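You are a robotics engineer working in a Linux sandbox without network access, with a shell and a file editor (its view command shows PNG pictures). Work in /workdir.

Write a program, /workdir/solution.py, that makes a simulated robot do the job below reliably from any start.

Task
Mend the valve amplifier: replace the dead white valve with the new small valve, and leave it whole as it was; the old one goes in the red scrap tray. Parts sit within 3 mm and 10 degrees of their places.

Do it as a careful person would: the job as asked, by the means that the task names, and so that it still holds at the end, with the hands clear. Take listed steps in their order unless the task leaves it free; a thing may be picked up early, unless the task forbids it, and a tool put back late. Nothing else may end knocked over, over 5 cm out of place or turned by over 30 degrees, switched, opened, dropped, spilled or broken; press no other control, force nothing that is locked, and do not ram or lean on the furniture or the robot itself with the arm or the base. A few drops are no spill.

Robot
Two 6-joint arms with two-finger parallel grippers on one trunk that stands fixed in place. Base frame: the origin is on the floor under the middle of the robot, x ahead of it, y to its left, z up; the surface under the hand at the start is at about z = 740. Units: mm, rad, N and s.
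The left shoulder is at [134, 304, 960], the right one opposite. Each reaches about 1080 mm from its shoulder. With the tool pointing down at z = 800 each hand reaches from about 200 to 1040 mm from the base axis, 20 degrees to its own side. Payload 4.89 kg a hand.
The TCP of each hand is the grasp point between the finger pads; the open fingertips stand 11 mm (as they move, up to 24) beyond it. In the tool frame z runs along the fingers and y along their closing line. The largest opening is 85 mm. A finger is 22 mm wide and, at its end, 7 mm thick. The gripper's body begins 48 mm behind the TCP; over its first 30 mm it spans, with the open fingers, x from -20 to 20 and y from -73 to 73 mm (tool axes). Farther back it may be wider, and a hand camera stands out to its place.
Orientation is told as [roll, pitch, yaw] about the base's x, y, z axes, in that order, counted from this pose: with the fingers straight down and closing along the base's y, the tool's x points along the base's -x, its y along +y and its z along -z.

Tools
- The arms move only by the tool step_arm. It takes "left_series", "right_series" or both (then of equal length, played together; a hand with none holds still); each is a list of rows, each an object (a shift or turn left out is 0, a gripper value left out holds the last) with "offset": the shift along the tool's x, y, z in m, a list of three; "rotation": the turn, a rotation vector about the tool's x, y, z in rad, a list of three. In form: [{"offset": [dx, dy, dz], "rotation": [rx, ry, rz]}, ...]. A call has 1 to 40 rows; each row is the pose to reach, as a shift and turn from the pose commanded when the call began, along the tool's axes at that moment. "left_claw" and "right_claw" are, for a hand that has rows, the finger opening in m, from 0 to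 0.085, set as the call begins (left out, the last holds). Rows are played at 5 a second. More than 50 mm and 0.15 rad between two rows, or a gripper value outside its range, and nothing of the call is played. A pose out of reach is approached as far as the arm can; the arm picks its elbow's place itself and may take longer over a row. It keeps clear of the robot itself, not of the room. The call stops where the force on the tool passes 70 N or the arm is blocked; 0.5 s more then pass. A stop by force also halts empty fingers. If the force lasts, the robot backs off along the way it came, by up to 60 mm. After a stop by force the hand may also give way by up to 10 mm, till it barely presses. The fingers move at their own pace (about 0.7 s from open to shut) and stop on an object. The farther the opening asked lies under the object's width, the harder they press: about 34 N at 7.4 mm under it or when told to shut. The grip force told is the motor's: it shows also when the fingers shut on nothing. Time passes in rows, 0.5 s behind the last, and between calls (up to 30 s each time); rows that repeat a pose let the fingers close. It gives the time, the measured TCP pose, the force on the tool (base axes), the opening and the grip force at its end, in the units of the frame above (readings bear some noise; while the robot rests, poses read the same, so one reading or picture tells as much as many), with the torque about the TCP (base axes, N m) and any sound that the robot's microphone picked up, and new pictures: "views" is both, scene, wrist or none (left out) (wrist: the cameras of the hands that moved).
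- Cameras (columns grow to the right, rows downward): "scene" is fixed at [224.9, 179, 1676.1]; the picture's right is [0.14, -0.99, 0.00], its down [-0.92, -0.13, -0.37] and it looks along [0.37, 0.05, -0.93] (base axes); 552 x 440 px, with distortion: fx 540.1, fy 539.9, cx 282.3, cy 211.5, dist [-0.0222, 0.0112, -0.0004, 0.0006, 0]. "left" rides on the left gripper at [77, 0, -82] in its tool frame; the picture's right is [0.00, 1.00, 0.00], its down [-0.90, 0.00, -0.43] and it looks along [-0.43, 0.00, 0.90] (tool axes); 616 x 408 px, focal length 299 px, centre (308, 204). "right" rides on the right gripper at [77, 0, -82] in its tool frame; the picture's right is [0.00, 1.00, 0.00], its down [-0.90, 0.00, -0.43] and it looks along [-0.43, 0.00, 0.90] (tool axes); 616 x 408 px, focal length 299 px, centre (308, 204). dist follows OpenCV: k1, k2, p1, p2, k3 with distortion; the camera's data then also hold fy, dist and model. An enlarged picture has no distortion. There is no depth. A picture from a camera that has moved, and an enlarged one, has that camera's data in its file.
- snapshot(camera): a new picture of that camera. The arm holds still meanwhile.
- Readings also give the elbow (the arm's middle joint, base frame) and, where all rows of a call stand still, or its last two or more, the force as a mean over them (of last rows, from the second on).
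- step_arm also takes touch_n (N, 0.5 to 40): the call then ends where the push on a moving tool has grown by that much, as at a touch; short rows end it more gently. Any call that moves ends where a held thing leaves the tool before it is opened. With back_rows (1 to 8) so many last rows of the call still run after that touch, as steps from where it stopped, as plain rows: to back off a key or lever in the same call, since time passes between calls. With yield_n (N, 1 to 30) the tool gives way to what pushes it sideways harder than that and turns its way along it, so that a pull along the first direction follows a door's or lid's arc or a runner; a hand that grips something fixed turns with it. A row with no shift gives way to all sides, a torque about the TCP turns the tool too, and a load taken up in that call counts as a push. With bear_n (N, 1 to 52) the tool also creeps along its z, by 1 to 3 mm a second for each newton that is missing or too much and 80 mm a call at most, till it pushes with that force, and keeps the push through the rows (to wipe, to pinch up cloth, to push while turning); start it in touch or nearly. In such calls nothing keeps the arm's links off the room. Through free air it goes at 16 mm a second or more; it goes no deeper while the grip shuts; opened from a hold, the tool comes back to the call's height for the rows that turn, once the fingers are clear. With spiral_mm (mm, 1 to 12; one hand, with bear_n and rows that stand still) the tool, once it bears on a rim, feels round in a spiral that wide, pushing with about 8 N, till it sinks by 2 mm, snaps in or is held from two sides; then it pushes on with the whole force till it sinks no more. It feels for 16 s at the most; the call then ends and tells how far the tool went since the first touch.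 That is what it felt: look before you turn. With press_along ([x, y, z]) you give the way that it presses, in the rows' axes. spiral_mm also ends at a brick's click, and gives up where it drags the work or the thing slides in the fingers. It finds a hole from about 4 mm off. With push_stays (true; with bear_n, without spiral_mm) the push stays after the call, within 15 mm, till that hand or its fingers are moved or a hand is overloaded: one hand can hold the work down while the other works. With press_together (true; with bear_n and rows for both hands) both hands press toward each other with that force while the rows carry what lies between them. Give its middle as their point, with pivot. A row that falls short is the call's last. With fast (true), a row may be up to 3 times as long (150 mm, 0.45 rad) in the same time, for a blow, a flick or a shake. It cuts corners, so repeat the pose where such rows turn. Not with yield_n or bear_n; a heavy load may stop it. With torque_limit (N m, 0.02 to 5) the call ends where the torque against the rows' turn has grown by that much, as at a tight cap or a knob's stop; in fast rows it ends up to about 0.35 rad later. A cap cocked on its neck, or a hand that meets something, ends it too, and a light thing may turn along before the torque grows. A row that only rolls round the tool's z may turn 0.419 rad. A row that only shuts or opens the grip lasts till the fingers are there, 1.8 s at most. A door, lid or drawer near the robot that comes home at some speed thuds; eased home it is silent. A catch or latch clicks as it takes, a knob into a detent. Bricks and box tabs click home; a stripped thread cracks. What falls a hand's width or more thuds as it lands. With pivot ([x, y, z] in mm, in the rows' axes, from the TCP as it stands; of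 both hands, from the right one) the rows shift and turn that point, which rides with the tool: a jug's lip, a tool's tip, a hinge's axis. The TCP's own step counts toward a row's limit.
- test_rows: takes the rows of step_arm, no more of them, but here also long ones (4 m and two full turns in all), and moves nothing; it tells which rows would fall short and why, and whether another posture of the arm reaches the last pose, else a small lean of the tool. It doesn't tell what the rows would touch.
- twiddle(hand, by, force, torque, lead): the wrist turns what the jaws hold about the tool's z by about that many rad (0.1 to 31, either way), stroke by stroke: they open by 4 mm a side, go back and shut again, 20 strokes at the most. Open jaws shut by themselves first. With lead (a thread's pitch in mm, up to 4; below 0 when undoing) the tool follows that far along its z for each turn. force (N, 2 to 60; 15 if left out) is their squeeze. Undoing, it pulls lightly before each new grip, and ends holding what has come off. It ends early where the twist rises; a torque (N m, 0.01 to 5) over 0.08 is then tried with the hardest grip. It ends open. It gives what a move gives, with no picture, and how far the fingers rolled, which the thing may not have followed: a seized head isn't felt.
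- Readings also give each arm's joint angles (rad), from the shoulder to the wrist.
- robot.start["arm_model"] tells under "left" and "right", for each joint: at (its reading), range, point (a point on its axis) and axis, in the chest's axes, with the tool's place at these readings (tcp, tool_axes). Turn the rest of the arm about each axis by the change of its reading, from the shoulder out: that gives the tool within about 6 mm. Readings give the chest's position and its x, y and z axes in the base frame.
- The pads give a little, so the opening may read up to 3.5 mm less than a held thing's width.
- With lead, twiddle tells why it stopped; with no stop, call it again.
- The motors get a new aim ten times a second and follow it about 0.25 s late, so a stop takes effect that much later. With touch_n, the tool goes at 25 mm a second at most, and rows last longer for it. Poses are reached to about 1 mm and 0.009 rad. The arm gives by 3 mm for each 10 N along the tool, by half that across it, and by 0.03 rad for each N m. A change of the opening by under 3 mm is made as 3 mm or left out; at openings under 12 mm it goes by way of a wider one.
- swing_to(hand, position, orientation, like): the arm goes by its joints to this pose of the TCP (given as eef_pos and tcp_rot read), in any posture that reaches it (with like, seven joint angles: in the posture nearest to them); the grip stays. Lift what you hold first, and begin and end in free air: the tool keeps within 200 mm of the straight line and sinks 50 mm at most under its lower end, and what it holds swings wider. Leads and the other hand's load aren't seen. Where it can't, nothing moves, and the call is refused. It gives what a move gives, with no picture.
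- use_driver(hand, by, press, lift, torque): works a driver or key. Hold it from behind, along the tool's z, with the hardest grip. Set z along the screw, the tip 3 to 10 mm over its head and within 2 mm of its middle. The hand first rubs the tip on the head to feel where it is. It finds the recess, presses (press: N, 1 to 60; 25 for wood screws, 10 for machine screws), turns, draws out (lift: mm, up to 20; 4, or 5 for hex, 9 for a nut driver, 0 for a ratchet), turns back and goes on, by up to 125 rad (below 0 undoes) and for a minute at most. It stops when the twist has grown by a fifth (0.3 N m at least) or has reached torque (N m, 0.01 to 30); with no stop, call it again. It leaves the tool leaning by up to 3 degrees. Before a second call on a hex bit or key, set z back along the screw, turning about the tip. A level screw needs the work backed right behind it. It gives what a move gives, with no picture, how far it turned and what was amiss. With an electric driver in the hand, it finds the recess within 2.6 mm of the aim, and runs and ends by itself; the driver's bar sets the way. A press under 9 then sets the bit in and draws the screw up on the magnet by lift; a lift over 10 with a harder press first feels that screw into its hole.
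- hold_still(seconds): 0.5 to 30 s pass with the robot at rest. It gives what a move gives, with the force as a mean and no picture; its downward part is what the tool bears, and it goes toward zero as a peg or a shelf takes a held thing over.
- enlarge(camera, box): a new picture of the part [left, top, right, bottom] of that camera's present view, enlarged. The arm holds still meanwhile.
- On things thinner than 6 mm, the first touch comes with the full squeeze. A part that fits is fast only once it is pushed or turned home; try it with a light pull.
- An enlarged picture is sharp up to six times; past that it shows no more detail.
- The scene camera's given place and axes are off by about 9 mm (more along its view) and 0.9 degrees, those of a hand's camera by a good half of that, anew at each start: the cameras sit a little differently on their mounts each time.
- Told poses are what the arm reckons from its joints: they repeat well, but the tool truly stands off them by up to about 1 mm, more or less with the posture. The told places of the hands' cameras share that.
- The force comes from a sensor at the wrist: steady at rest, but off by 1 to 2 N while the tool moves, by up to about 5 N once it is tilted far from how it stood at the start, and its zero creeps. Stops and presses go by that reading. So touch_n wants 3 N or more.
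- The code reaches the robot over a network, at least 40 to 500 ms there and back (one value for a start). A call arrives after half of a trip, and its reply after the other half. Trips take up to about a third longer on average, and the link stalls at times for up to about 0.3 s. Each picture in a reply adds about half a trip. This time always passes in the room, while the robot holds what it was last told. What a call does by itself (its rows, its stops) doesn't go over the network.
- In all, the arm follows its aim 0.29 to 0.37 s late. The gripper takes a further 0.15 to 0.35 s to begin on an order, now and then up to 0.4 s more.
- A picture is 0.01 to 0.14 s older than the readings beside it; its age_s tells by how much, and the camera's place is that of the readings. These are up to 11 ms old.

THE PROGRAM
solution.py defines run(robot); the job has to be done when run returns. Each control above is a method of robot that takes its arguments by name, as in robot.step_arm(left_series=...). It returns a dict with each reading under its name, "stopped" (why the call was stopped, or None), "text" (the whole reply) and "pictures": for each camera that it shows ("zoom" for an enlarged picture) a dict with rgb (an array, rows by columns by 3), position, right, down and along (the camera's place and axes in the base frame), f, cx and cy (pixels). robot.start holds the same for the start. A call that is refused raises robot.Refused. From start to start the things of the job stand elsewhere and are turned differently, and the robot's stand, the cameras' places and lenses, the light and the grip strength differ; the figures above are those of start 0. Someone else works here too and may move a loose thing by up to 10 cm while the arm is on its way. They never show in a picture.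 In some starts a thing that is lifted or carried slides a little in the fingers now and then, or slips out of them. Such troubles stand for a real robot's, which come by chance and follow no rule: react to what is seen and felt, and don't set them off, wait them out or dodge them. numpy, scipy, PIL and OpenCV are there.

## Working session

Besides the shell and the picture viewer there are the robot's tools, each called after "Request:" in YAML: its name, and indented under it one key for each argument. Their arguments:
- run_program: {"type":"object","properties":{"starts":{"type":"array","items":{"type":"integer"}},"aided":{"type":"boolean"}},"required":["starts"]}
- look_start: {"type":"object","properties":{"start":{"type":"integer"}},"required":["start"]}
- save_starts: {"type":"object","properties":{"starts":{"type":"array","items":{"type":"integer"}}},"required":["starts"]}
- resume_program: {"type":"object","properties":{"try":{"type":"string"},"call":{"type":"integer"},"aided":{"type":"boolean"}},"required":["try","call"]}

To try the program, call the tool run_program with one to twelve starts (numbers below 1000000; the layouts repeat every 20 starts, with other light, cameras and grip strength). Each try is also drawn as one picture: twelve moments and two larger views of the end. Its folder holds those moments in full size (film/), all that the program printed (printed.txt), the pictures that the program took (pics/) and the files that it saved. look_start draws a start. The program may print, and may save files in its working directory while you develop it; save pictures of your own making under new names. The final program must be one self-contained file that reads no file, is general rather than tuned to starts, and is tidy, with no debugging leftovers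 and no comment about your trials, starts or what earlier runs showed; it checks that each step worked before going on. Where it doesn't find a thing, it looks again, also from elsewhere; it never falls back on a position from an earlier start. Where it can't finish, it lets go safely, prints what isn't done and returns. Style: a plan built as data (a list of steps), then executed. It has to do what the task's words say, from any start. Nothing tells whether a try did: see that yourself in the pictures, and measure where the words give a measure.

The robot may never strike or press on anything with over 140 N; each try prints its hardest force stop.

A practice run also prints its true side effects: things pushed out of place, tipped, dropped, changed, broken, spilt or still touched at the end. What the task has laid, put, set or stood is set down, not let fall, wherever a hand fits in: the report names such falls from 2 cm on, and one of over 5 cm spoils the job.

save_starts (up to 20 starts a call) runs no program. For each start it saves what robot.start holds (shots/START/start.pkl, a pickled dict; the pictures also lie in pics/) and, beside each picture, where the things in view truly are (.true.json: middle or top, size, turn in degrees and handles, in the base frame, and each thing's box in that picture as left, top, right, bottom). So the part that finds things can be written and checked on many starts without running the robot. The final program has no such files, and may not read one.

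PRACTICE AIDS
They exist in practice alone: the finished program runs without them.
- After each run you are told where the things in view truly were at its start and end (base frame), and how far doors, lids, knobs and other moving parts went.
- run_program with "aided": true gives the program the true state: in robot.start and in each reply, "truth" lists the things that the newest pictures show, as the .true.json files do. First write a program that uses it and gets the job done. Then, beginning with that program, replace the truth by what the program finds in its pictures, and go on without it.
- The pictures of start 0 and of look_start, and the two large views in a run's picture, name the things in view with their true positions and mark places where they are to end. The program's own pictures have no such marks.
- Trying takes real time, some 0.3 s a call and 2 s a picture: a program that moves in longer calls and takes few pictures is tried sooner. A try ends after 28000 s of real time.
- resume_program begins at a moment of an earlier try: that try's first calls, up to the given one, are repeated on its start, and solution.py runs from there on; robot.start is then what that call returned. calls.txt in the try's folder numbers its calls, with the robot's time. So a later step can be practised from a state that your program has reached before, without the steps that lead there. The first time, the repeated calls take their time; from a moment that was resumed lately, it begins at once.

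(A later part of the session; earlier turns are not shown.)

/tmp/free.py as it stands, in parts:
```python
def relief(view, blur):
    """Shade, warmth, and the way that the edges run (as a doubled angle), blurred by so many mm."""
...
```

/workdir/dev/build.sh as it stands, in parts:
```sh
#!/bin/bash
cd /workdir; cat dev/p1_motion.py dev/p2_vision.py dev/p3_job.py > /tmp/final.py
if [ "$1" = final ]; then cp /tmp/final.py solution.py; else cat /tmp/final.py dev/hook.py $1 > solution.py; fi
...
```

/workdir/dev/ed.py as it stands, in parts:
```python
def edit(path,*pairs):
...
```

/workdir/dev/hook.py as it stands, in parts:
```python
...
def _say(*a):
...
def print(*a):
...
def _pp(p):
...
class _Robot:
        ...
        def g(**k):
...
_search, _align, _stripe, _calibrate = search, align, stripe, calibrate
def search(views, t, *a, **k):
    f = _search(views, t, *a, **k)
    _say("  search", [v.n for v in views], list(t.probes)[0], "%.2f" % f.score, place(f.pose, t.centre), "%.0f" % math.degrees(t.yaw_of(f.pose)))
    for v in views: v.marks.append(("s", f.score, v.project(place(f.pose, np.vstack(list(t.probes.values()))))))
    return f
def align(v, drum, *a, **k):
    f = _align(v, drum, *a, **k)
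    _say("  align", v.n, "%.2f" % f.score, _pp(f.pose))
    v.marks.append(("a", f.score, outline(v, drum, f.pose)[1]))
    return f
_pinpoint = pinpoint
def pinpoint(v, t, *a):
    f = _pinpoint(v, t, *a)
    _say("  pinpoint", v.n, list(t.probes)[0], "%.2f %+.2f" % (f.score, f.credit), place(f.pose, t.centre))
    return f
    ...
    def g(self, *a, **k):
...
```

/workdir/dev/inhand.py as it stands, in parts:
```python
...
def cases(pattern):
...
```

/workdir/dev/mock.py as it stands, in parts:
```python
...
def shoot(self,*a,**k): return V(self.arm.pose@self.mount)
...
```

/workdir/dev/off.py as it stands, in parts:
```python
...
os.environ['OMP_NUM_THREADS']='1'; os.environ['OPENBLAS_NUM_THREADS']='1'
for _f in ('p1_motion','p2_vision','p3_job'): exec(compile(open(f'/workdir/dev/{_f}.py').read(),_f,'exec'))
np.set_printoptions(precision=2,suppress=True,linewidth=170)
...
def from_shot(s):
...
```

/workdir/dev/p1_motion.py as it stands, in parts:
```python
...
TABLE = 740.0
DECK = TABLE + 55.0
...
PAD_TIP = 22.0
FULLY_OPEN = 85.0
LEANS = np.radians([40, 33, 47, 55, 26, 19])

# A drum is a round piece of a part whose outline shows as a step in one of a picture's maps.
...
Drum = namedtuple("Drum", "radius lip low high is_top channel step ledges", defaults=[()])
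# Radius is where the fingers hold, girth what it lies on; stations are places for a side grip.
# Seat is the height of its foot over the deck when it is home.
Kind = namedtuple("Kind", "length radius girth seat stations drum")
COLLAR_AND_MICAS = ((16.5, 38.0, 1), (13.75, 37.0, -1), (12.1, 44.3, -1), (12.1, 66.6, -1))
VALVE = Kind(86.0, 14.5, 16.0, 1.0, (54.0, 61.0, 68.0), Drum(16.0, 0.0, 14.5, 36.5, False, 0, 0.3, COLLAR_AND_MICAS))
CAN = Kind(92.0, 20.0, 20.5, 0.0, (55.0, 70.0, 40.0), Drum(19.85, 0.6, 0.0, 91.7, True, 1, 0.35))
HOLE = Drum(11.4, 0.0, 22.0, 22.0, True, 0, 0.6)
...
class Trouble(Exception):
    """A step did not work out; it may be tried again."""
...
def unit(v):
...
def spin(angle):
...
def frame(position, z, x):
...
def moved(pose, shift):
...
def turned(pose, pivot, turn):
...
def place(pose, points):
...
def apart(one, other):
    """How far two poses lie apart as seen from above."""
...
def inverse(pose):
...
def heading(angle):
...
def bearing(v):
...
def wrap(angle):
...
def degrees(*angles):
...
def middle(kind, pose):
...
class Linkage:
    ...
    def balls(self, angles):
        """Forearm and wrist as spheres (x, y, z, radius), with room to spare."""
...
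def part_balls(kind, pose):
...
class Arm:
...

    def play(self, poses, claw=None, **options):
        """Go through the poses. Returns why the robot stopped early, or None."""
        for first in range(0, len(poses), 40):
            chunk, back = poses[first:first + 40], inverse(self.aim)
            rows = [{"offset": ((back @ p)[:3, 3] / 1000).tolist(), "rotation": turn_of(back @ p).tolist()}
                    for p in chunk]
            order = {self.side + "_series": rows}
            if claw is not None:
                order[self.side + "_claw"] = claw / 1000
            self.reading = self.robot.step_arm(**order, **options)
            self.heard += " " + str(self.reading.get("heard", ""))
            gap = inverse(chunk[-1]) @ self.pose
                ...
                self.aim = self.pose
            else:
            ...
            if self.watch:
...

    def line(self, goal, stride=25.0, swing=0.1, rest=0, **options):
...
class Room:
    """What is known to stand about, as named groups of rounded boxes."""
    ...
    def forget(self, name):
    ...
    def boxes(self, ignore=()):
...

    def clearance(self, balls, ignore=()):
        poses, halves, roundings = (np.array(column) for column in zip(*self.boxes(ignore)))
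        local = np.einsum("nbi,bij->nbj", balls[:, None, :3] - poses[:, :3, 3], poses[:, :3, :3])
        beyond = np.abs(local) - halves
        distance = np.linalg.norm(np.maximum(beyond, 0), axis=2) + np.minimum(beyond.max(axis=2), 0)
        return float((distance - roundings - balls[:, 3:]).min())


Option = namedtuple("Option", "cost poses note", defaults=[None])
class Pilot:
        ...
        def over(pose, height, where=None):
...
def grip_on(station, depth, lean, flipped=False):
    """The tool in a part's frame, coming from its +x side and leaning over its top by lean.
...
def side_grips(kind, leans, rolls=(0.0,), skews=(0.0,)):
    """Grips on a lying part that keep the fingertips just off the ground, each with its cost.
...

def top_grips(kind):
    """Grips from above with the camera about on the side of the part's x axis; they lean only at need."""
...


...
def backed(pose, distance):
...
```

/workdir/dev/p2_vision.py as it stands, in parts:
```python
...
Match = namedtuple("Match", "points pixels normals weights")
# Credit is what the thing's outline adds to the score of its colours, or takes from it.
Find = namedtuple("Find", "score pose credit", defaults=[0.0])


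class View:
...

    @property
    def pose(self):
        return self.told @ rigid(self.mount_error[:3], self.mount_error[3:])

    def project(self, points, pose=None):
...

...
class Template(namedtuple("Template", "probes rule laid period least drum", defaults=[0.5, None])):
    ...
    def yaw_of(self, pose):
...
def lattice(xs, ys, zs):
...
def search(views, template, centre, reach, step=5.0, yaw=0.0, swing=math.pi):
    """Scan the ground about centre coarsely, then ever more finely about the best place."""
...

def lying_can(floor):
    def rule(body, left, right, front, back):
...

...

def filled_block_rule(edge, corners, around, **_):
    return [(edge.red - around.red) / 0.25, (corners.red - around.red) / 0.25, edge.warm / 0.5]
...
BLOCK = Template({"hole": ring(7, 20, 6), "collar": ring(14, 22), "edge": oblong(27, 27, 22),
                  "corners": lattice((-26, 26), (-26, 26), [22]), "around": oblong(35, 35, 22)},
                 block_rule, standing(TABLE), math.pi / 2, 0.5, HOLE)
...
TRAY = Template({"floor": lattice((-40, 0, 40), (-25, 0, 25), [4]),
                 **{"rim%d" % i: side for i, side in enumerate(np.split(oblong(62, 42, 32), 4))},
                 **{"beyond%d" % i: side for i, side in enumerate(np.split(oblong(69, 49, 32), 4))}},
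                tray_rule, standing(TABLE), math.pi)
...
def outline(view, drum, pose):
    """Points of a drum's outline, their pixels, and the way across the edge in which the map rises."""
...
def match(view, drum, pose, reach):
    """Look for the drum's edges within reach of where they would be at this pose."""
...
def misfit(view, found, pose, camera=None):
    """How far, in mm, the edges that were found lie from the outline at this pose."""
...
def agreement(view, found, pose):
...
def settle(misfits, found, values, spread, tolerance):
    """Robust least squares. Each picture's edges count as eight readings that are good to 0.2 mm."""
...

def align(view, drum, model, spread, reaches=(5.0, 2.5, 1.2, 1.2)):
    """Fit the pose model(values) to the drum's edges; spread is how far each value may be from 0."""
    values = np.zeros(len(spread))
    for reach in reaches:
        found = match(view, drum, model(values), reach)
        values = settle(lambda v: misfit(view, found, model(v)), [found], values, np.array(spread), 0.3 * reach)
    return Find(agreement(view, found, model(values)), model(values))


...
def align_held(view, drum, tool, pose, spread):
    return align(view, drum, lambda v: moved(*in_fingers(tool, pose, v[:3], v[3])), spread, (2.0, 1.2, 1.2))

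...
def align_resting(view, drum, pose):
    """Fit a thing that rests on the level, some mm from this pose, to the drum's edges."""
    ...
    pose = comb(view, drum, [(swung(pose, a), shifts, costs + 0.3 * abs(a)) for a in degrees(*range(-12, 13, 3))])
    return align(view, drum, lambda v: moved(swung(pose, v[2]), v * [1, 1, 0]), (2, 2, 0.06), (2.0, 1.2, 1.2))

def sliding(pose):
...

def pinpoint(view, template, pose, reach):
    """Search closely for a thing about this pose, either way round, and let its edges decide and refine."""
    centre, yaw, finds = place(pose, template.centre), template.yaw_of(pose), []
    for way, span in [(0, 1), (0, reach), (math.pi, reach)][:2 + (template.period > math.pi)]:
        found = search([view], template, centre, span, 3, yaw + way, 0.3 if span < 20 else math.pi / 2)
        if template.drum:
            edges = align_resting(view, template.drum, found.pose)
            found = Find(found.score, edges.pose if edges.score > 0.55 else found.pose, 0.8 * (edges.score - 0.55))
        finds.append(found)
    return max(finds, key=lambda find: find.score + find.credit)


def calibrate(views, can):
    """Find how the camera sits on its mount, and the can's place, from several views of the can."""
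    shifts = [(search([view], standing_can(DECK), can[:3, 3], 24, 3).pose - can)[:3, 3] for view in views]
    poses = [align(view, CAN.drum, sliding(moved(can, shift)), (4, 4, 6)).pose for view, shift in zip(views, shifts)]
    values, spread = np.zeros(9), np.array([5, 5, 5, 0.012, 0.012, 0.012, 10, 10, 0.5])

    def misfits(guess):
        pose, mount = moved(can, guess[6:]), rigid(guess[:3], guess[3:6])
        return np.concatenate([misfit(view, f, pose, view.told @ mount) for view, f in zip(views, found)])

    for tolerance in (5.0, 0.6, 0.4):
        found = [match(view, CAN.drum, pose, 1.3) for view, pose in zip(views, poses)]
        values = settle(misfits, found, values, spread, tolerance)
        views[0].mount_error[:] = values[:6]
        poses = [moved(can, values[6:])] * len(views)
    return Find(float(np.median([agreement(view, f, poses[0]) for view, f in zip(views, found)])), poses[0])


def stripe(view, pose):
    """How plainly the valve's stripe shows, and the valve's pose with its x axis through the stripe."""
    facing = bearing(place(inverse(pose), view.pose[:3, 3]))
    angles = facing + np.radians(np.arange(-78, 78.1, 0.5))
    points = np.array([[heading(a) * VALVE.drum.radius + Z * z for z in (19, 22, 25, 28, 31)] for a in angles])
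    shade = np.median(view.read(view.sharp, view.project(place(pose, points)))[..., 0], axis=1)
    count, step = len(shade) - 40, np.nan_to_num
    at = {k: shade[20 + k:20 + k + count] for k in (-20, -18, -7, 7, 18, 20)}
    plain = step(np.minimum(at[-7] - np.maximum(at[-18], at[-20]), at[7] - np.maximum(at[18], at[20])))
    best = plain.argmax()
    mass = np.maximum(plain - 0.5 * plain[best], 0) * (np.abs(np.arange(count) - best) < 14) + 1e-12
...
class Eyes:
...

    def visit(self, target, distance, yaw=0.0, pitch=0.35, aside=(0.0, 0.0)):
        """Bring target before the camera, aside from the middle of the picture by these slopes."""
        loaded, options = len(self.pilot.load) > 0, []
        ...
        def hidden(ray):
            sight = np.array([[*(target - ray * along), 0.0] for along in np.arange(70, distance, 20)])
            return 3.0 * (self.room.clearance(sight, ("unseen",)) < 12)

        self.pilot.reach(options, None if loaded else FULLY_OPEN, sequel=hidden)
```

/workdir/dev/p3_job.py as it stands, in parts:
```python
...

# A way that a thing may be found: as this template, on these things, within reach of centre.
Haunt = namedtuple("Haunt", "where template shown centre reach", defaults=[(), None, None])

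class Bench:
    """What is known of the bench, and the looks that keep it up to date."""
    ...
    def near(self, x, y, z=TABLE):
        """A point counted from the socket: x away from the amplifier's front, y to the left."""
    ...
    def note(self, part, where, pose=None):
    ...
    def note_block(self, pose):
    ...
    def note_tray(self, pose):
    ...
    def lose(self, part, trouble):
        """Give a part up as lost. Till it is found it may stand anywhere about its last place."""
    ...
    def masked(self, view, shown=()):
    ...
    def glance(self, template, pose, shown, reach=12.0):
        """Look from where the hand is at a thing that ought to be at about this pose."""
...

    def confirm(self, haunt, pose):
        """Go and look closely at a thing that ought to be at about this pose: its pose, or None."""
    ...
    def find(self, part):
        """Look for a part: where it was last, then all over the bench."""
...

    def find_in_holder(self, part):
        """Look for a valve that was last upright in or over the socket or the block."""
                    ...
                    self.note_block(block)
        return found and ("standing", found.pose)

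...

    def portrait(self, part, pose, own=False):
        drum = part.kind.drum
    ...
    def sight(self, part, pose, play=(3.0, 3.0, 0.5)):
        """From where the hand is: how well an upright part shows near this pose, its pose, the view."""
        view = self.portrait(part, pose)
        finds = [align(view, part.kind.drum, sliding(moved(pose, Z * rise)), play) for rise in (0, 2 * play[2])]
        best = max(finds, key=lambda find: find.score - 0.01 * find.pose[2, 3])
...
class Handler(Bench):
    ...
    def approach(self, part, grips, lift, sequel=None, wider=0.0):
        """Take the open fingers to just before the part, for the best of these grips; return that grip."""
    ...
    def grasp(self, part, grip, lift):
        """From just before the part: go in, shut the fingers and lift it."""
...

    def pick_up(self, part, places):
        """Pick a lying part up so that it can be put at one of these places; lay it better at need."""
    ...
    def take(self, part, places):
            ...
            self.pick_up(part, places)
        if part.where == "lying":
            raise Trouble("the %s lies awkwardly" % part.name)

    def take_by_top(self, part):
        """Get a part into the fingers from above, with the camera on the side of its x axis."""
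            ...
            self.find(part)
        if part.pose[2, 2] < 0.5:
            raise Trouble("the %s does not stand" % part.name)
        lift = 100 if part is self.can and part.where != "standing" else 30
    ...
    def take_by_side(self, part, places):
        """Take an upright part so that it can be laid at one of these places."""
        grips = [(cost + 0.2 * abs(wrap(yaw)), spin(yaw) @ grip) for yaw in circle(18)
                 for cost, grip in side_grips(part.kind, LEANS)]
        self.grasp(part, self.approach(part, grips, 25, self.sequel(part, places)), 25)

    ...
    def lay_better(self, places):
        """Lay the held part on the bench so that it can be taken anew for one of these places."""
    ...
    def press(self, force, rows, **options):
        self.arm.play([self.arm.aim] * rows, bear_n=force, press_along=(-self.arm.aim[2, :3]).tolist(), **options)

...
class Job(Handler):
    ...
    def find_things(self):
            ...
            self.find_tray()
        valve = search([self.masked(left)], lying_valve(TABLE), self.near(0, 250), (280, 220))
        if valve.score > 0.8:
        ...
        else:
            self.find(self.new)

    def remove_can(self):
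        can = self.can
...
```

```bash
cd /workdir; cat dev/ed.py; python - <<'E'
import sys,re; sys.path.insert(0,'/workdir/dev')
from ed import edit
# ---- room
edit('p1_motion.py','''    def clearance(self, balls, ignore=()):
        poses, halves, roundings = (np.array(column) for column in zip(*self.boxes(ignore)))
        local = np.einsum("nbi,bij->nbj", balls[:, None, :3] - poses[:, :3, 3], poses[:, :3, :3])
        beyond = np.abs(local) - halves
        distance = np.linalg.norm(np.maximum(beyond, 0), axis=2) + np.minimum(beyond.max(axis=2), 0)
        return float((distance - roundings - balls[:, 3:]).min())
''','''    def gaps(self, points, ignore=()):
        """How far each point is from the nearest thing."""
        poses, halves, roundings = (np.array(column) for column in zip(*self.boxes(ignore)))
        beyond = np.abs((points - poses[:, None, :3, 3]) @ poses[:, :3, :3]) - halves[:, None]
        distance = np.linalg.norm(np.maximum(beyond, 0), axis=2) + np.minimum(beyond.max(axis=2), 0)
        return (distance - roundings[:, None]).min(axis=0)

    def clearance(self, balls, ignore=()):
        return float((self.gaps(balls[:, :3], ignore) - balls[:, 3]).min())
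''')
s=open('dev/p2_vision.py').read()
a,b=s.index('def lying_can(floor):'),s.index('def filled_block_rule')
s=s[:a]+s[b:]
a,b=s.index('def pinpoint('),s.index('def calibrate(')
s=s[:a]+'''def pinpoint(view, template, pose, reach):
    """Search closely for a thing about this pose; its edges, if it has a drum, refine it and add to its score."""
    centre, yaw, finds = place(pose, template.centre), template.yaw_of(pose), []
    for span in (1, reach):
        found = search([view], template, centre, span, 3, yaw, 0.3 if span < 20 else math.pi / 2)
        if template.drum:
            edges = align_resting(view, template.drum, found.pose)
            found = Find(found.score + 0.8 * (edges.score - 0.55), edges.pose if edges.score > 0.55 else found.pose)
        finds.append(found)
    return max(finds, key=lambda find: find.score)


def arc(radius, z, half):
    return np.array([heading(a) * radius + Z * z for a in np.linspace(-half, half, 4)])


class Faces:
    """Many poses of a round part in one view, each with its x axis turned to the camera."""

    def __init__(self, view, blur, feet, axes):
        self.view, self.maps, self.gap, self.feet = view, view.relief(blur), 1.2 * blur, feet[:, None]
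        eye = view.pose[:3, 3] - feet
        across = unit(np.cross(axes, eye))
        self.frames, self.eye_height = np.stack([np.cross(across, axes), across, axes], axis=1), np.sum(eye * axes, 1)
        right, down = unit(view.project(feet + 70 * axes) - view.project(feet + 10 * axes)).T
        self.run = np.column_stack([down ** 2 - right ** 2, -2 * right * down])[:, None]

    def read(self, points):
        return self.view.read(self.maps, self.view.project(self.feet + points @ self.frames))

    def lengthwise(self, points):
        """1 where the edges at these points run along the part, -1 where across it."""
        return np.sum(self.read(points)[..., 2:] * self.run, axis=2)

    def rims(self, drum):
        """How the drum's map rises across its two sides and its two ends."""
        def marks(gap):
            radius, zs = drum.radius + gap, np.linspace(drum.low + 3, drum.high - 3, 4)
            for way, z in ((-1, drum.low), (1, drum.high)):
                yield lattice([0], [way * radius], zs)
                in_sight = way * (self.eye_height - z) > 0
                yield arc(radius, z + way * gap, 1.1) * np.where(in_sight[:, None, None], [-1, 1, 1], 1)

        return [(self.read(outer) - self.read(inner))[..., drum.channel] / drum.step
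                for inner, outer in zip(marks(-self.gap), marks(self.gap))]


def valve_signs(faces):
    """A dark base and a light dome; pins, glass and rods run lengthwise, the collar and the micas across."""
    along = [arc(8, 6, 1.2), arc(8, 55, 1.2)] + [lattice([0], [y], (50, 57, 64)) for y in (-14.5, 14.5)]
    across = [arc(16, 36.5, 0.4), arc(12.1, 44.3, 0.5), arc(12.1, 66.6, 0.5), arc(13, 72.5, 0.5)]
    return [*faces.rims(VALVE.drum), (faces.read(arc(9, 78, 1.0)) - faces.read(arc(16, 25, 1.1)))[..., 0] / 0.6,
            *(faces.lengthwise(points) for points in along), *(-faces.lengthwise(points) for points in across)]


def can_signs(faces):
    return [*faces.rims(CAN.drum), -faces.read(lattice([20], [0], (8, 33, 58, 84)))[..., 1] / 0.5]


def likeness(views, kind, blur, middles, axes):
    """How much each of these poses looks like the part, from the mean of its signs and the two weakest."""
    signs = valve_signs if kind is VALVE else can_signs
    found = np.mean([[np.nan_to_num(np.clip(sign, -0.5, 1), nan=0.2).mean(axis=1)
                      for sign in signs(Faces(view, blur, middles - axes * kind.length / 2, axes))]
                     for view in views], axis=0)
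    return 0.75 * found.mean(axis=0) + 0.25 * np.sort(found, axis=0)[:2].mean(axis=0)


def hunt(views, kind, centre, reach, gaps):
    """The likeliest pose of a part that lies, leans or stands within reach (x, y) of centre.

    Poses are drawn at random, and the best are bred ever more finely. Gaps tells how far points
    are from the fixed things, which the part neither sinks into nor floats over.
    """
    def rated(blur, middles, axes):
        gap = gaps(middles)
        keep = (kind.girth - 6 < gap) & (gap < kind.girth + 26 + 15 * np.abs(axes[:, 2]))
        return np.column_stack([likeness(views, kind, blur, middles[keep], axes[keep]), middles[keep], axes[keep]])

    dice, low = np.random.default_rng(0), np.r_[centre[:2] - reach, TABLE + kind.girth - 4]
    pool = np.vstack([rated(4.0, dice.uniform(low, np.r_[centre[:2] + reach, DECK + 55], (20000, 3)),
                            unit(dice.normal(size=(20000, 3)) * [1, 1, 0.55]))
                      for _ in range(4 + int(np.prod(reach) / 1200))])
    for blur, best, brood, step in ((3.0, 800, 20, 5.0), (2.5, 400, 25, 3.5), (2.0, 150, 25, 2.5),
                                    (1.4, 60, 30, 1.5), (1.0, 30, 40, 1.0), (1.0, 10, 50, 0.5)):
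        pool = np.repeat(pool[np.argsort(-pool[:, 0])[:best]], brood, axis=0)
        noise = dice.normal(0, step, (len(pool), 6)) * (np.arange(len(pool)) % brood > 0)[:, None]
        pool = rated(blur, pool[:, 1:4] + noise[:, :3], unit(pool[:, 4:] + noise[:, 3:] / 35))
    score, at, axis = np.split(pool[pool[:, 0].argmax()], [1, 4])
    axis = -axis if kind is CAN and axis[2] < 0 else axis
    return Find(float(score[0]), frame(at - axis * kind.length / 2, axis, Z if abs(axis[2]) < 0.97 else -X))


def align_free(views, drum, pose):
    """Fit a part at about this pose to the drum's edges in several views."""
    def model(values):
        return moved(turned(pose, place(pose, Z * (drum.low + drum.high) / 2), pose[:3, :2] @ values[3:]), values[:3])

    return align(views, drum, model, (2, 2, 2, 0.06, 0.06), (2.0, 1.2, 1.2))


def whiteness(views, valve):
    """How much lighter a valve's dome is than its plate: about 0.8 if it is dead, 0.1 if it is sound."""
    steps = []
    for view in views:
        faces = Faces(view, 1.0, valve[None, :3, 3], valve[None, :3, 2])
        dome, plate = (faces.read(np.vstack(arcs))[0, :, 0] for arcs in (
            [arc(11, 76, 1.0), arc(10, 78, 0.7), arc(8, 80, 1.0)], [arc(9, z, 1.1) for z in (50, 55, 60)]))
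        steps.append(np.percentile(dome, 20) - np.median(plate))
    return float(np.median(np.nan_to_num(steps, nan=0.4)))


'''+s[b:]
open('dev/p2_vision.py','w').write(s)
edit('p2_vision.py','''# Credit is what the thing's outline adds to the score of its colours, or takes from it.
Find = namedtuple("Find", "score pose credit", defaults=[0.0])
''','''Find = namedtuple("Find", "score pose")
''','''    @property
    def pose(self):
        return self.told''','''    def relief(self, blur):
        """Maps of shade, warmth, and the way that the edges within blur mm run, as a doubled angle."""
        down, right = np.nan_to_num(np.gradient(self.sharp[..., 0])) * np.float32(self.scale)
        energy, *ways = (cv2.GaussianBlur(image, (0, 0), blur * self.scale)
                         for image in (right ** 2 + down ** 2, right ** 2 - down ** 2, 2 * right * down))
        return np.dstack([self.sharp[..., :2], *(ways / (energy + 0.03 ** 2))]) + 0 * self.sharp[..., :1]

    @property
    def pose(self):
        return self.told''','''def align(view, drum, model, spread, reaches=(5.0, 2.5, 1.2, 1.2)):
    """Fit the pose model(values) to the drum's edges; spread is how far each value may be from 0."""
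    values = np.zeros(len(spread))
    for reach in reaches:
        found = match(view, drum, model(values), reach)
        values = settle(lambda v: misfit(view, found, model(v)), [found], values, np.array(spread), 0.3 * reach)
    return Find(agreement(view, found, model(values)), model(values))
''','''def align(views, drum, model, spread, reaches=(5.0, 2.5, 1.2, 1.2)):
    """Fit the pose model(values) to the drum's edges; spread is how far each value may be from 0."""
    def misfits(guess):
        return np.concatenate([misfit(view, f, model(guess)) for view, f in zip(views, found)])

    values = np.zeros(len(spread))
    for reach in reaches:
        found = [match(view, drum, model(values), reach) for view in views]
        values = settle(misfits, found, values, np.array(spread), 0.3 * reach)
    return Find(float(np.mean([agreement(view, f, model(values)) for view, f in zip(views, found)])), model(values))
''','return align(view, drum, lambda v: moved(*in_fingers','return align([view], drum, lambda v: moved(*in_fingers',
'return align(view, drum, lambda v: moved(swung','return align([view], drum, lambda v: moved(swung',
'poses = [align(view, CAN.drum, sliding(moved(can, shift)), (4, 4, 6)).pose for view, shift in zip(views, shifts)]','poses = [align([view], CAN.drum, sliding(moved(can, shift)), (4, 4, 6)).pose for view, shift in zip(views, shifts)]')
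E
cat > /tmp/t11.py <<'E'
exec(open('/workdir/dev/off.py').read())
import time
C=pickle.load(open('/tmp/cases.pkl','rb'))
for c in C:
    room=Room(); room.groups=c['groups']; gaps=lambda p:room.gaps(p,('block','tray','unseen','trunk','wall','leaflet','can',c['part']))
    views=[from_shot(s) for s in c['S'][1:]]; kind=CAN if c['part']=='can' else VALVE; t0=time.time()
    f=hunt(views,kind,c['aim'],np.array([45,45]),gaps); t1=time.time(); g=align_free(views,kind.drum,f.pose)
    h=hunt(views[:1],kind,c['aim']+[30,-40,0],np.array([90,140]),gaps); t2=time.time()
    tl=lambda p:math.degrees(math.acos(p[2,2]))-(c['truth'][2] if kind is VALVE else min(c['truth'][2],180-c['truth'][2]))
    print(c['id'],c['part'][:4],'%.2f'%f.score,(middle(kind,f.pose)-c['truth'][0]).round(),'%.0f'%tl(f.pose),'| %.2f'%g.score,(middle(kind,g.pose)-c['truth'][0]).round(),'%.0f'%tl(g.pose),'w %.2f'%whiteness(views,g.pose),
          '| one %.2f %.0f'%(h.score,np.linalg.norm((middle(kind,h.pose)-c['truth'][0])[:2])),'t %.0f %.0f'%(t1-t0,t2-t1),flush=True)
E
python /tmp/t11.py 2>&1 | sed 's/\. / /g; s/\.\]/]/g; s/  */ /g'
```

```text
def edit(path,*pairs):
    path='/workdir/dev/'+path; s=open(path).read()
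    for a,b in zip(pairs[::2],pairs[1::2]):
        assert s.count(a)==1,(s.count(a),a)
        s=s.replace(a,b)
    open(path,'w').write(s)
212.0 dead 0.68 [-0 -0 2] -2 | 0.73 [ 0 -0 1] -2 w 0.85 | one 0.73 1 t 4 3
212.1 dead 0.72 [-0 -1 -1] -1 | 0.80 [-1 -0 1] -1 w 1.05 | one 0.84 1 t 4 3
212.2 can 0.99 [-1 0 1] 1 | 0.76 [-1 1 1] 0 w -0.12 | one 1.00 1 t 2 2
212.3 can 0.88 [-1 -0 1] 2 | 0.76 [-0 0 0] 2 w -0.13 | one 0.99 0 t 2 2
213.0 dead 0.64 [ 1 0 -0] -0 | 0.63 [1 0 0] -1 w 0.95 | one 0.74 2 t 4 3
213.1 dead 0.67 [2 1 3] 5 | 0.74 [1 1 2] -3 w 0.83 | one 0.79 1 t 2 3
213.2 dead 0.60 [2 1 1] -1 | 0.75 [1 1 1] -3 w 0.64 | one 0.74 4 t 4 2
213.3 dead 0.60 [1 0 1] -4 | 0.63 [1 1 1] -3 w 0.74 | one 0.65 2 t 3 2
213.4 new 0.63 [1 0 1] -3 | 0.75 [-0 1 1] -1 w 0.06 | one 0.66 5 t 4 3
213.5 can 0.89 [ 1 -0 1] -1 | 0.76 [1 0 1] -0 w -0.11 | one 1.00 2 t 2 1
214.0 dead 0.60 [-1 -3 -0] -5 | 0.52 [-1 -1 0] -2 w 1.02 | one 0.77 4 t 2 2
214.1 dead 0.63 [-0 -2 2] 0 | 0.65 [-0 -2 1] -3 w 0.23 | one 0.72 3 t 3 2
214.2 dead 0.52 [-1 -2 2] -2 | 0.58 [-1 -2 1] -2 w 0.92 | one 0.57 7 t 3 3
214.4 can 0.96 [-1 -2 2] -0 | 0.74 [-1 -2 1] -0 w -0.16 | one 1.00 2 t 2 2
215.0 dead 0.65 [-1 0 -0] -6 | 0.69 [-1 -0 1] -2 w 0.73 | one 0.66 2 t 3 3
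215.1 dead 0.62 [-0 1 1] -3 | 0.67 [-0 0 1] -3 w 0.97 | one 0.61 3 t 3 2
215.2 dead 0.59 [-2 -1 1] -3 | 0.55 [-1 0 1] -1 w 0.65 | one 0.75 1 t 3 2
215.3 dead 0.34 [-34 -14 13] -29 | 0.20 [-33 -12 9] -27 w -0.95 | one 0.52 7 t 3 3
215.4 can 0.99 [-1 -1 -0] -2 | 0.77 [-1 0 0] 1 w -0.10 | one 1.00 2 t 2 1
216.0 dead 0.63 [ 2 -1 1] 0 | 0.60 [1 0 1] -2 w 0.79 | one 0.71 3 t 3 2
216.1 dead 0.74 [2 1 2] -0 | 0.79 [1 1 1] -1 w 0.95 | one 0.82 2 t 3 2
216.2 dead 0.70 [2 1 0] 4 | 0.76 [1 0 1] -2 w 0.99 | one 0.79 4 t 2 2
216.3 dead 0.69 [2 0 1] 1 | 0.69 [1 1 1] -2 w 0.97 | one 0.75 6 t 4 3
216.4 new 0.67 [2 1 1] -1 | 0.69 [1 0 2] -3 w -0.12 | one 0.67 2 t 3 3
216.5 new 0.65 [1 1 2] -3 | 0.63 [1 1 1] -1 w 0.31 | one 0.67 4 t 2 2
216.6 new 0.42 [-1 -0 8] 10 | 0.28 [-2 -1 11] 9 w 0.07 | one 0.69 2 t 3 2
217.0 dead 0.57 [-1 0 2] 1 | 0.55 [-1 -0 1] -2 w 0.49 | one 0.64 1 t 3 3
217.1 new 0.50 [0 0 1] -4 | 0.63 [-0 0 1] -2 w 0.34 | one 0.56 1 t 3 2
217.2 new 0.55 [-0 -1 3] 2 | 0.78 [-1 -0 2] -2 w 0.01 | one 0.59 1 t 3 3
217.3 new 0.36 [ 9 -19 10] 34 | 0.21 [ 8 -19 12] 36 w 0.57 | one 0.46 26 t 4 3
217.4 new 0.61 [-1 -1 1] 1 | 0.65 [-0 -0 1] -2 w -0.38 | one 0.66 1 t 2 2
217.5 new 0.49 [ 1 -0 1] 0 | 0.75 [-1 -0 2] -3 w -0.24 | one 0.65 5 t 4 2
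```

```bash
cd /workdir; python - <<'E'
import sys,re; sys.path.insert(0,'/workdir/dev')
from ed import edit
edit('p2_vision.py','kind.girth + 26 + 15 * np.abs','kind.girth + 26 + 25 * np.abs','DECK + 55], (20000, 3))','DECK + 85], (25000, 3))','size=(20000, 3)','size=(25000, 3)',
'''pitch=0.35, aside=(0.0, 0.0)):
        """Bring target before the camera, aside from the middle of the picture by these slopes."""''','''pitch=0.35, aside=(0.0, 0.0), bulk=70):
        """Bring target before the camera, aside from the middle of the picture by these slopes.

        Nothing known should be in the line of sight, but for what lies within bulk of the target.
        """''',
'''            sight = np.array([[*(target - ray * along), 0.0] for along in np.arange(70, distance, 20)])
            return 3.0 * (self.room.clearance(sight, ("unseen",)) < 12)
''','''            gaps = self.room.gaps(target - np.outer(np.arange(bulk, distance, 15), ray), ("unseen",))
            return 3.0 * np.clip(1 - gaps.min() / 14, 0, 1)
''')
s=open('dev/p3_job.py').read()
def cut(a,b,new=''):
    global s
    i,j=s.index(a),s.index(b); assert i<j; s=s[:i]+new+s[j:]
cut('# A way that a thing may be found','class Bench:')
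cut('    def confirm(self, haunt, pose):','    def find_in_holder','''    def confirm(self, template, pose, shown):
        """Go and look closely at a thing that ought to be at about this pose: its pose, or None."""
        with contextlib.suppress(NoRoom):
            self.eyes.visit(place(pose, template.centre), 240)
            found = self.glance(template, pose, shown, 42.0)
            return found.pose if found.score > template.least else None

    def locate(self, name, template, last, usual, shown=()):
        """Look for the block or the tray: where it was last, then round about, also from other sides."""
        self.room.forget(name)
        pose = None if last is None else self.confirm(template, last, shown)
        around = usual if last is None else last[:3, 3]
        for yaw in (0.0, 1.0, -1.0):
            with contextlib.suppress(NoRoom):
                if pose is None:
                    self.eyes.visit(around, 300 if self.held else 400, yaw)
                    found = search([self.masked(self.eyes.shoot(around), shown)], template, around, 220)
                    pose = self.confirm(template, found.pose, shown) if found.score > template.least - 0.15 else None
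        if pose is None:
            raise Trouble("the %s is not to be seen" % name)
        return pose

    def find_block(self, template=BLOCK):
        self.note_block(self.locate("block", template, self.block, self.near(20, 300)))

    def find_tray(self):
        self.note_tray(self.locate("tray", TRAY, self.tray, self.near(20, -190), [self.old.name]))

    def find(self, part):
        """Look for a part: where it was last, then all over the bench."""
        was = part.where
        self.note(part, "lost")
        where, pose = "standing", self.find_in_holder(part)
        if pose is None:
            where, pose = "lying", self.find_on_bench(part, was != "lost")
        if part is self.can and pose[2, 2] > 0.97:
            where, pose = "standing", frame(pose[:3, 3], Z, self.socket[:3, 0])
        if part is self.old and np.all(np.abs(place(inverse(self.tray), middle(VALVE, pose))) < (60, 40, 25)):
            where = "tray"
        if where == "standing" and apart(pose, self.socket) < 8:
            where = "loose"
        self.note(part, where, pose)
        self.room.forget("unseen")

''')
cut('        return found and ("standing", found.pose)','    def portrait(','''        return found and found.pose

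    def find_on_bench(self, part, undisturbed):
        """Go over the bench piece by piece, the nearest first, and examine whatever looks like the part."""
        last = self.near(0, 300) if part.pose is None else middle(part.kind, part.pose)
        pose = self.examine(part, last) if undisturbed else None
        pieces = [self.near(x, y) for x in (-160, 10, 180) for y in (-180, 90, 360)]
        pieces = [np.r_[last[:2], TABLE]] + sorted(pieces, key=lambda piece: np.linalg.norm(piece - last))
        ruled_out = []
        for (yaw, pitch), around in itertools.product(((0.0, 0.45), (0.7, 0.1)), pieces):
            view = None
            for _ in range(2):
                if pose is not None:
                    return pose
                with contextlib.suppress(NoRoom):
                    if view is None:
                        self.eyes.visit(around, 300, yaw, pitch, (0, -0.2))
                        view = self.eyes.shoot(around, 135)
                    found = self.hunt(part, [view], around, (90, 145), ruled_out)
                    if found.score < part.kind.least + 0.07:
                        break
                    ruled_out.append(middle(part.kind, found.pose))
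                    pose = self.examine(part, ruled_out[-1])
        raise Trouble("the %s is not to be seen" % part.name)

    def hunt(self, part, views, around, reach, ruled_out=()):
        inside = (self.old.name, self.new.name) if part is self.can else ()

        def gaps(points):
            fresh = np.all([np.linalg.norm((points - spot)[:, :2], axis=1) > 25 for spot in ruled_out], axis=0)
            return fresh * self.room.gaps(points, ("block", "tray", "leaflet", "wall", "trunk", "unseen", *inside))

        return hunt(views, part.kind, around, reach, gaps)

    def examine(self, part, around):
        """Look closely from three sides for a part about this point: its pose, or None."""
        views = []
        for yaw, pitch in ((1.2, -0.15), (-1.2, -0.15), (0.0, 0.35)):
            with contextlib.suppress(NoRoom):
                self.eyes.visit(around, 240, yaw, pitch, bulk=30)
                views.append(self.eyes.shoot(around, 105))
        found = self.hunt(part, views, around, (45, 45)) if views else Find(0.0, None)
        if found.score < part.kind.least:
            return None
        white = whiteness(views, found.pose)
        if part is self.old and white < 0.15 or part is self.new and white > 0.6:
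            return None
        edges = align_free(views, part.kind.drum, found.pose)
        return edges.pose if edges.score > 0.45 else found.pose

''')
cut('    def pick_up(self, part, places):','    def take_by_top','''    def pick_up(self, part, places, steady):
        """Pick a lying part up so that it can be put at one of these places; lay it better at need.

        Unless it is known to be steady, see just before the grasp that it is still there.
        """
        rolls, any_lean = degrees(0, 8, -8, 16, -16), degrees(0, 12, -12, 24, -24, 36, -36, 46, -46)
        choices = [(side_grips(part.kind, LEANS, rolls), self.sequel(part, places), 0),
                   (side_grips(part.kind, any_lean, rolls), None, 0),
                   (grips_round(part.kind, any_lean) if abs(part.pose[2, 2]) > 0.7 else [], None, 0),
                   (side_grips(part.kind, any_lean, rolls[:3], degrees(15, -15, 25, -25)), None, 10),
                   (side_grips(part.kind, any_lean, rolls, degrees(0, 10, -10)), None, -9)]
        for grips, sequel, wider in choices:
            with contextlib.suppress(NoRoom):
                grip = self.approach(part, grips, 40, sequel, wider)
                break
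        else:
            return self.drag(part)
        if not steady and self.sight(part, part.pose, (2, 2, 1))[0] < 0.35:
            raise self.lose(part, "is not where it was")
        self.grasp(part, grip, 40)
        if not sequel:
            self.lay_better(places)

    def drag(self, part):
        """Straddle a part that the open hand can't get at, bear on it and draw it out into the open."""
        kind, ignore, options = part.kind, (part.name, "table"), []
        cramped = min(self.room.clearance(part_balls(kind, part.pose), ignore), 0)
        for way, distance in itertools.product(circle(12) + bearing(part.pose[:3, 2]), (40, 70, 100, 130, 160)):
            shift = heading(way) * distance
            passes = [self.room.clearance(part_balls(kind, moved(part.pose, shift * t)), ignore)
                      for t in np.linspace(0.1, 1, 10)]
            end = middle(kind, part.pose) + shift
            upheld = self.room.gaps(end[None], (part.name,))[0] < kind.girth + 25 and end[0] > self.near(-190, 0)[0]
            if upheld and min(passes) > cramped - 6 and passes[-1] > cramped + 10:
                options += [Option(cost + distance / 100 - min(passes[-1], 40) / 10,
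                                   [backed(tool, 30), tool, moved(tool, shift)], shift)
                            for cost, grip in straddles(kind) for tool in [part.pose @ grip]]
        best = self.pilot.reach(options, STRADDLE, (part.name,))
        self.arm.line(backed(best.poses[1], -6), 1.5, touch_n=4)
        self.arm.line(moved(self.arm.aim, best.note), 4.0, bear_n=5, press_along=self.arm.downward)
        self.arm.line(backed(self.arm.aim, 40), 5.0)
        self.note(part, "lying", moved(part.pose, best.note))

    def take(self, part, places):
        """Get a part that is lying about or lost into the hand, unless it is found to be well placed."""
        for _ in range(4):
            last = part.pose if part.where == "lost" else None
            if part.where in ("lost", "lying"):
                self.find(part)
            if part.where != "lying":
                return
            self.pick_up(part, places, last is not None and apart(last, part.pose) < 4)
        if part.where == "lying":
            raise Trouble("the %s lies awkwardly" % part.name)

''')
cut('''        valve = search([self.masked(left)], lying_valve''','    def remove_can','''        self.find(self.new)

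''')
open('dev/p3_job.py','w').write(s)
edit('p3_job.py','''        if part.pose[2, 2] < 0.5:
            raise Trouble("the %s does not stand"''','''        if part.where == "lying":
            raise Trouble("the %s does not stand"''',
'finds = [align(view, part.kind.drum','finds = [align([view], part.kind.drum',
'''        grips = [(cost + 0.2 * abs(wrap(yaw)), spin(yaw) @ grip) for yaw in circle(18)
                 for cost, grip in side_grips(part.kind, LEANS)]
        self.grasp(part, self.approach(part, grips, 25, self.sequel(part, places)), 25)''','''        self.grasp(part, self.approach(part, grips_round(part.kind, LEANS), 25, self.sequel(part, places)), 25)''',
'press_along=(-self.arm.aim[2, :3]).tolist()','press_along=self.arm.downward')
edit('p1_motion.py','''    def play(self, poses, claw''','''    @property
    def downward(self):
        """The way down in the tool's axes."""
        return (-self.aim[2, :3]).tolist()

    def play(self, poses, claw''',
'''def top_grips(kind):''','''def grips_round(kind, leans):
    """Side grips from all round a part that is about upright."""
    return [(cost + 0.2 * abs(wrap(yaw)), spin(yaw) @ grip)
            for yaw in circle(18) for cost, grip in side_grips(kind, leans)]


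def straddles(kind):
    """Poses of the nearly shut fingers with their tips astride the back of a lying part."""
    height = PAD_TIP + math.sqrt(kind.radius ** 2 - (STRADDLE / 2) ** 2)
    for lean, roll, station, flipped in itertools.product(
            degrees(0, 15, -15, 30, -30), degrees(0, 10, -10, 20, -20), (46, 26, 64), (False, True)):
        depth = (height + 11 * abs(math.sin(lean))) / math.cos(lean)
        yield abs(lean) + 2 * abs(roll) + abs(station - 46) / 50, spin(roll) @ grip_on(station, depth, lean, flipped)


def top_grips(kind):''','FULLY_OPEN = 85.0\n','FULLY_OPEN = 85.0\nSTRADDLE = 18.0\n',
'''# Seat is the height of its foot over the deck when it is home.
Kind = namedtuple("Kind", "length radius girth seat stations drum")''','''# Seat is the height of its foot over the deck when it is home, least the likeness that tells it.
Kind = namedtuple("Kind", "length radius girth seat stations least drum")''',
'''VALVE = Kind(86.0, 14.5, 16.0, 1.0, (54.0, 61.0, 68.0), Drum(16.0, 0.0, 14.5, 36.5, False, 0, 0.3, COLLAR_AND_MICAS))
CAN = Kind(92.0, 20.0, 20.5, 0.0, (55.0, 70.0, 40.0), Drum(''','''VALVE = Kind(86.0, 14.5, 16.0, 1.0, (54, 61, 68), 0.38, Drum(16.0, 0.0, 14.5, 36.5, False, 0, 0.3, COLLAR_AND_MICAS))
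CAN = Kind(92.0, 20.0, 20.5, 0.0, (55, 70, 40), 0.62, Drum(''')
edit('hook.py','''def align(v, drum, *a, **k):
    f = _align(v, drum, *a, **k)
    _say("  align", v.n, "%.2f" % f.score, _pp(f.pose))
    v.marks.append(("a", f.score, outline(v, drum, f.pose)[1]))
    return f''','''def align(vs, drum, *a, **k):
    f = _align(vs, drum, *a, **k)
    _say("  align", vs[0].n, "%.2f" % f.score, _pp(f.pose))
    for v in vs: v.marks.append(("a", f.score, outline(v, drum, f.pose)[1]))
    return f
_hunt = hunt
def hunt(vs, kind, *a):
    f = _hunt(vs, kind, *a)
    _say("  hunt", [v.n for v in vs], "%.2f" % f.score, "mid", middle(kind, f.pose), np.round(100 * f.pose[:3, 2]), "w %.2f" % whiteness(vs, f.pose))
    for v in vs: v.marks.append(("s", f.score, np.vstack([outline(v, kind.drum, f.pose)[1], v.project(place(f.pose, np.outer(range(0, 87, 6), Z)))])))
    return f''','"%.2f %+.2f" % (f.score, f.credit)','"%.2f" % f.score')
E
awk 'length>120' dev/p*.py; cat dev/mk; cat dev/mock.py
```

```text
#!/bin/bash
cd /workdir; (python dev/mock.py $1 $3 > /tmp/a.txt 2>&1 &  python dev/mock.py $2 $3 > /tmp/b.txt 2>&1; wait); cat /tmp/a.txt /tmp/b.txt | cut -c1-${W:-330}
"""planning-only test: python dev/mock.py layouts(0-19 | r100-140) [slip_prob]"""
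import sys,pickle,time,types,random,traceback,os
os.environ['OMP_NUM_THREADS']='1'; os.environ['OPENBLAS_NUM_THREADS']='1'
sys.path.insert(0,'/workdir/dev')
from layouts import layouts
for _f in ('p1_motion','p2_vision','p3_job'): exec(compile(open(f'/workdir/dev/{_f}.py').read(),_f,'exec'))
np.set_printoptions(precision=1,suppress=True,linewidth=170)
out=[]; _print=print
def print(*a):
    s=' '.join(map(str,a))
    if not s.startswith(('short','pushed','can ','after')): out.append(s)
if os.environ.get('SPOT'): CAN_SPOT,SPARE_SPOT=eval(os.environ['SPOT'])
class Refused(Exception): pass
class Bot:
    Refused=Refused
    def __init__(s,start): s.start=start; s.r=dict(start); s.calls=0; s.job=None
    def step_arm(s,left_series=None,right_series=None,left_claw=None,**o):
        s.calls+=1; r=s.r=dict(s.r,stopped=None,heard='snap' if 'bear_n' in o else '')
        if not left_series: return r
        arm=s.job.arm; a=arm.angles; T=arm.aim
        for row in left_series:
            P=arm.aim@rigid(np.array(row['offset'])*1000,row['rotation'])
            d=inverse(T)@P; assert np.linalg.norm(d[:3,3])<50 and np.linalg.norm(turn_of(d))<0.15
            b=arm.linkage.solve(P,a)
            if b is None: out.append('!ik'); break
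            a,T=b,P
        r['left_eef_pos']=T[:3,3]; r['left_tcp_rot']=Rotation.from_matrix(T[:3,:3]*[-1,1,-1]).as_euler('xyz')
        j=np.zeros(7); j[Linkage.JOINTS]=a; r['left_joint angles']=j
        if left_claw is not None:
            c=round(left_claw*1000,3); r['left_opening']={19:28.5,30:40.3}.get(c,c)
        job=s.job
        if job.held and left_claw is None and not o and rng.random()<SLIP and job.held_pose()[2,3]>770: job.drop(); r['left_opening']=19
        return r
class V:
    def __init__(s,pose): s.pose=pose
    def without(s,*a): return s
    def means(s,p): return Look(*np.zeros((4,1)))
def shoot(self,*a,**k): return V(self.arm.pose@self.mount)
Eyes.shoot=shoot
def kind_of(t):
    k=list(t.probes)[0]; return {'rim':'can','body':'can','base':'valve','hole':'block','floor':'tray','foot':'leaflet','bench':'wall'}[k]
def search(views,t,centre,reach,*a,**k):
    kd=kind_of(t); W=JOB.W
    for n in {'valve':['new valve','dead valve']}.get(kd,[kd]):
        P=W[n]
        if kd in('leaflet','wall'): return Find(.9,P)
        if kd=='valve' and n in JOB.room.groups and len(JOB.cur)and n not in JOB.cur: continue
        if kd in ('valve','can') and (JOB.held and JOB.held.name==n or abs(P[2,2]-t.laid(0)[2,2])>.5 or abs(P[2,3]-t.laid(0)[2,3])>3): continue
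        if np.all(np.abs(place(P,t.centre)[:2]-centre[:2])<=np.array(reach)+3): return Find(.95,P if abs(P[2,2])>.5 else frame(P[:3,3],P[:3,2],Z))
    return Find(0.,moved(t.laid(0),[*centre[:2],0]))
def pinpoint(view,t,pose,reach): return search([view],t,place(pose,t.centre),reach)
def calibrate(views,can): return Find(.9,can)
def stripe(view,pose):
    if JOB.held: P=JOB.arm.pose@JOB.inside
    else: P=min((JOB.W[n] for n in('new valve','dead valve')),key=lambda p:apart(p,pose))
    return Find(float(abs(bearing(place(inverse(P),view.pose[:3,3])))<1.15),P)
def upside_down(view,pose): return JOB.W['can'][2,2]<-.9
class Mock(Job):
    def remove_can(s):
        super().remove_can()
        if os.environ.get('FLIP'): s.W['can']=s.W['can']@rigid(Z*92,X*math.pi)
    def turn_over(s,part): s.log.append('TURN'); super().turn_over(part)
    cur=()
    def find(s,part): s.cur=[part.name]; super().find(part); s.cur=()
    def sight(s,part,pose,play=None):
        P=s.W[part.name]; ok=P[2,2]>.9 and apart(P,pose)<6
        return (0.9*ok,frame(P[:3,3],Z,pose[:3,0]) if ok else pose,s.eyes.shoot())
    def inspect(s,*a): s.grip_seen=True; return s.eyes.shoot()
    def note_grip(s,part,grip):
        if s.held is None: s.inside=inverse(grip)@inverse(part.pose)@s.W[part.name]; s.log.append('%s%d/%d'%(part.name[0],round(math.degrees(math.asin(-grip[2,2]))),s.cost))
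        super().note_grip(part,grip)
    def lift(s,h): s.arm.line(moved(s.arm.aim,Z*h))
    def feel_down(s,goal,beyond): s.arm.line(goal); return 0.
    def release(s,where,pose):
        s.W[s.held.name]=s.arm.pose@s.inside; super().release(where,pose)
    def drop(s):
        part=s.held; m=middle(part.kind,s.held_pose()); s.log.append('DROP')
        for _ in range(99):
            x,y=m[:2]+[rng.gauss(0,30),rng.gauss(0,30)]; yaw=rng.uniform(-3,3)
            l=place(inverse(s.socket),(x,y,0)); fl=DECK if abs(-l[0]-38)<85 and abs(-l[1]-55)<170 else TABLE
            P=lying(part.kind,x,y,yaw,fl)@spin(rng.randrange(4)*math.pi/2) if part.kind is VALVE or rng.random()<.5 else rigid((x,y,fl))
            if s.room.clearance(part_balls(part.kind,moved(P,Z*14)),('table',))>0: break
        s.W[part.name]=P; s.log.append(str(place(inverse(s.socket),middle(part.kind,P))*[-1,-1,1]))
PLAN[3]=PLAN[3]._replace(action=Mock.remove_can)
_reach=Pilot.reach
def reach(self,*a,**k):
    r=_reach(self,*a,**k); JOB.cost=r.cost; return r
Pilot.reach=reach
def world(n):
    L=layouts(); T=L[n%20]; g=lambda k:(np.array(T[k][0],float),math.radians(T[k][1]))
    S=g('blue shielding can')[0]; W={}; side=rng.choice((-1,1))*math.pi/2
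    b,by=g('valve block'); t,ty=g('red scrap tray') if 'red scrap tray' in T else g('scrap tray'); v,vy=g('new small valve'); l,ly=g('valve leaflet') if 'valve leaflet' in T else (S+[290,60,0],-1.57); vy-=math.radians(78)
    if n>=20:
        S2=np.array([rng.uniform(525,825),rng.uniform(115,215),0]); l=l+S2-S; S=S2
        t=S+[rng.uniform(-100,126),rng.uniform(-200,-180),0]; b=S+[rng.uniform(-80,130),rng.uniform(279,331),0]
        while True:
            v=S+[rng.uniform(-200,110),rng.uniform(150,400),0]; vy=rng.uniform(-3.2,3.2)
            r=Room(); r.put('c',rigid((*S[:2],0)),CHASSIS+FITTINGS); r.put('b',rigid((*b[:2],TABLE),Z*by),[((0,0,11),(30,30,11),0)])
            if r.clearance(part_balls(VALVE,lying(VALVE,*v[:2],vy)),('table',))>8: break
    W['can']=rigid((*S[:2],DECK)); W['dead valve']=rigid((*S[:2],DECK+1),Z*math.pi); W['new valve']=lying(VALVE,*v[:2],vy)@spin(side)
    W['block']=rigid((*b[:2],TABLE),Z*by); W['tray']=rigid((*t[:2],TABLE),Z*(ty+math.pi/2)); W['wall']=rigid((S[0],S[1]+rng.uniform(471,486),TABLE))
    W['leaflet']=moved(LEAFLET.laid(ly+math.pi/2),(l[0]-66,l[1],0))
    return W,'S%s v%s %.0f b%s'%(S[:2].round(),(v-S)[:2].round(),math.degrees(vy),(b-S)[:2].round())
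if __name__=='__main__':
    SLIP=float(sys.argv[2]) if len(sys.argv)>2 else 0
    ns=[n for a in sys.argv[1].split(',') for n in range(int(a.split('-')[0]),int(a.split('-')[-1])+1)]
    _Job=Job
    for n in ns:
        rng=random.Random(n); out.clear(); t0=time.process_time()
        bot=Bot(pickle.load(open(f'/workdir/shots/{n%20}/start.pkl','rb'))); JOB=bot.job=Mock(bot); JOB.W,desc=world(n); JOB.log=[]
        Job=lambda r:JOB
        try: run(bot)
        except Exception: out.append(traceback.format_exc()[-700:])
        msgs=[m for i,m in enumerate(out) if m not in out[:i]]
        ok=out[-1]=='The valve is replaced.'
        if not ok or len(msgs)>1 or os.environ.get('V'): _print(n,'ok' if ok else 'FAIL',desc,'calls',bot.calls,'cpu %.0f'%(time.process_time()-t0),' '.join(JOB.log),[m.split(': ')[-1][:70] if 'Not done' not in m and 'Error' not in m else m[-500 if 'Error' in m else 0:][:500 if 'Error' in m else 40] for m in msgs if 'replaced' not in m],flush=True)
```

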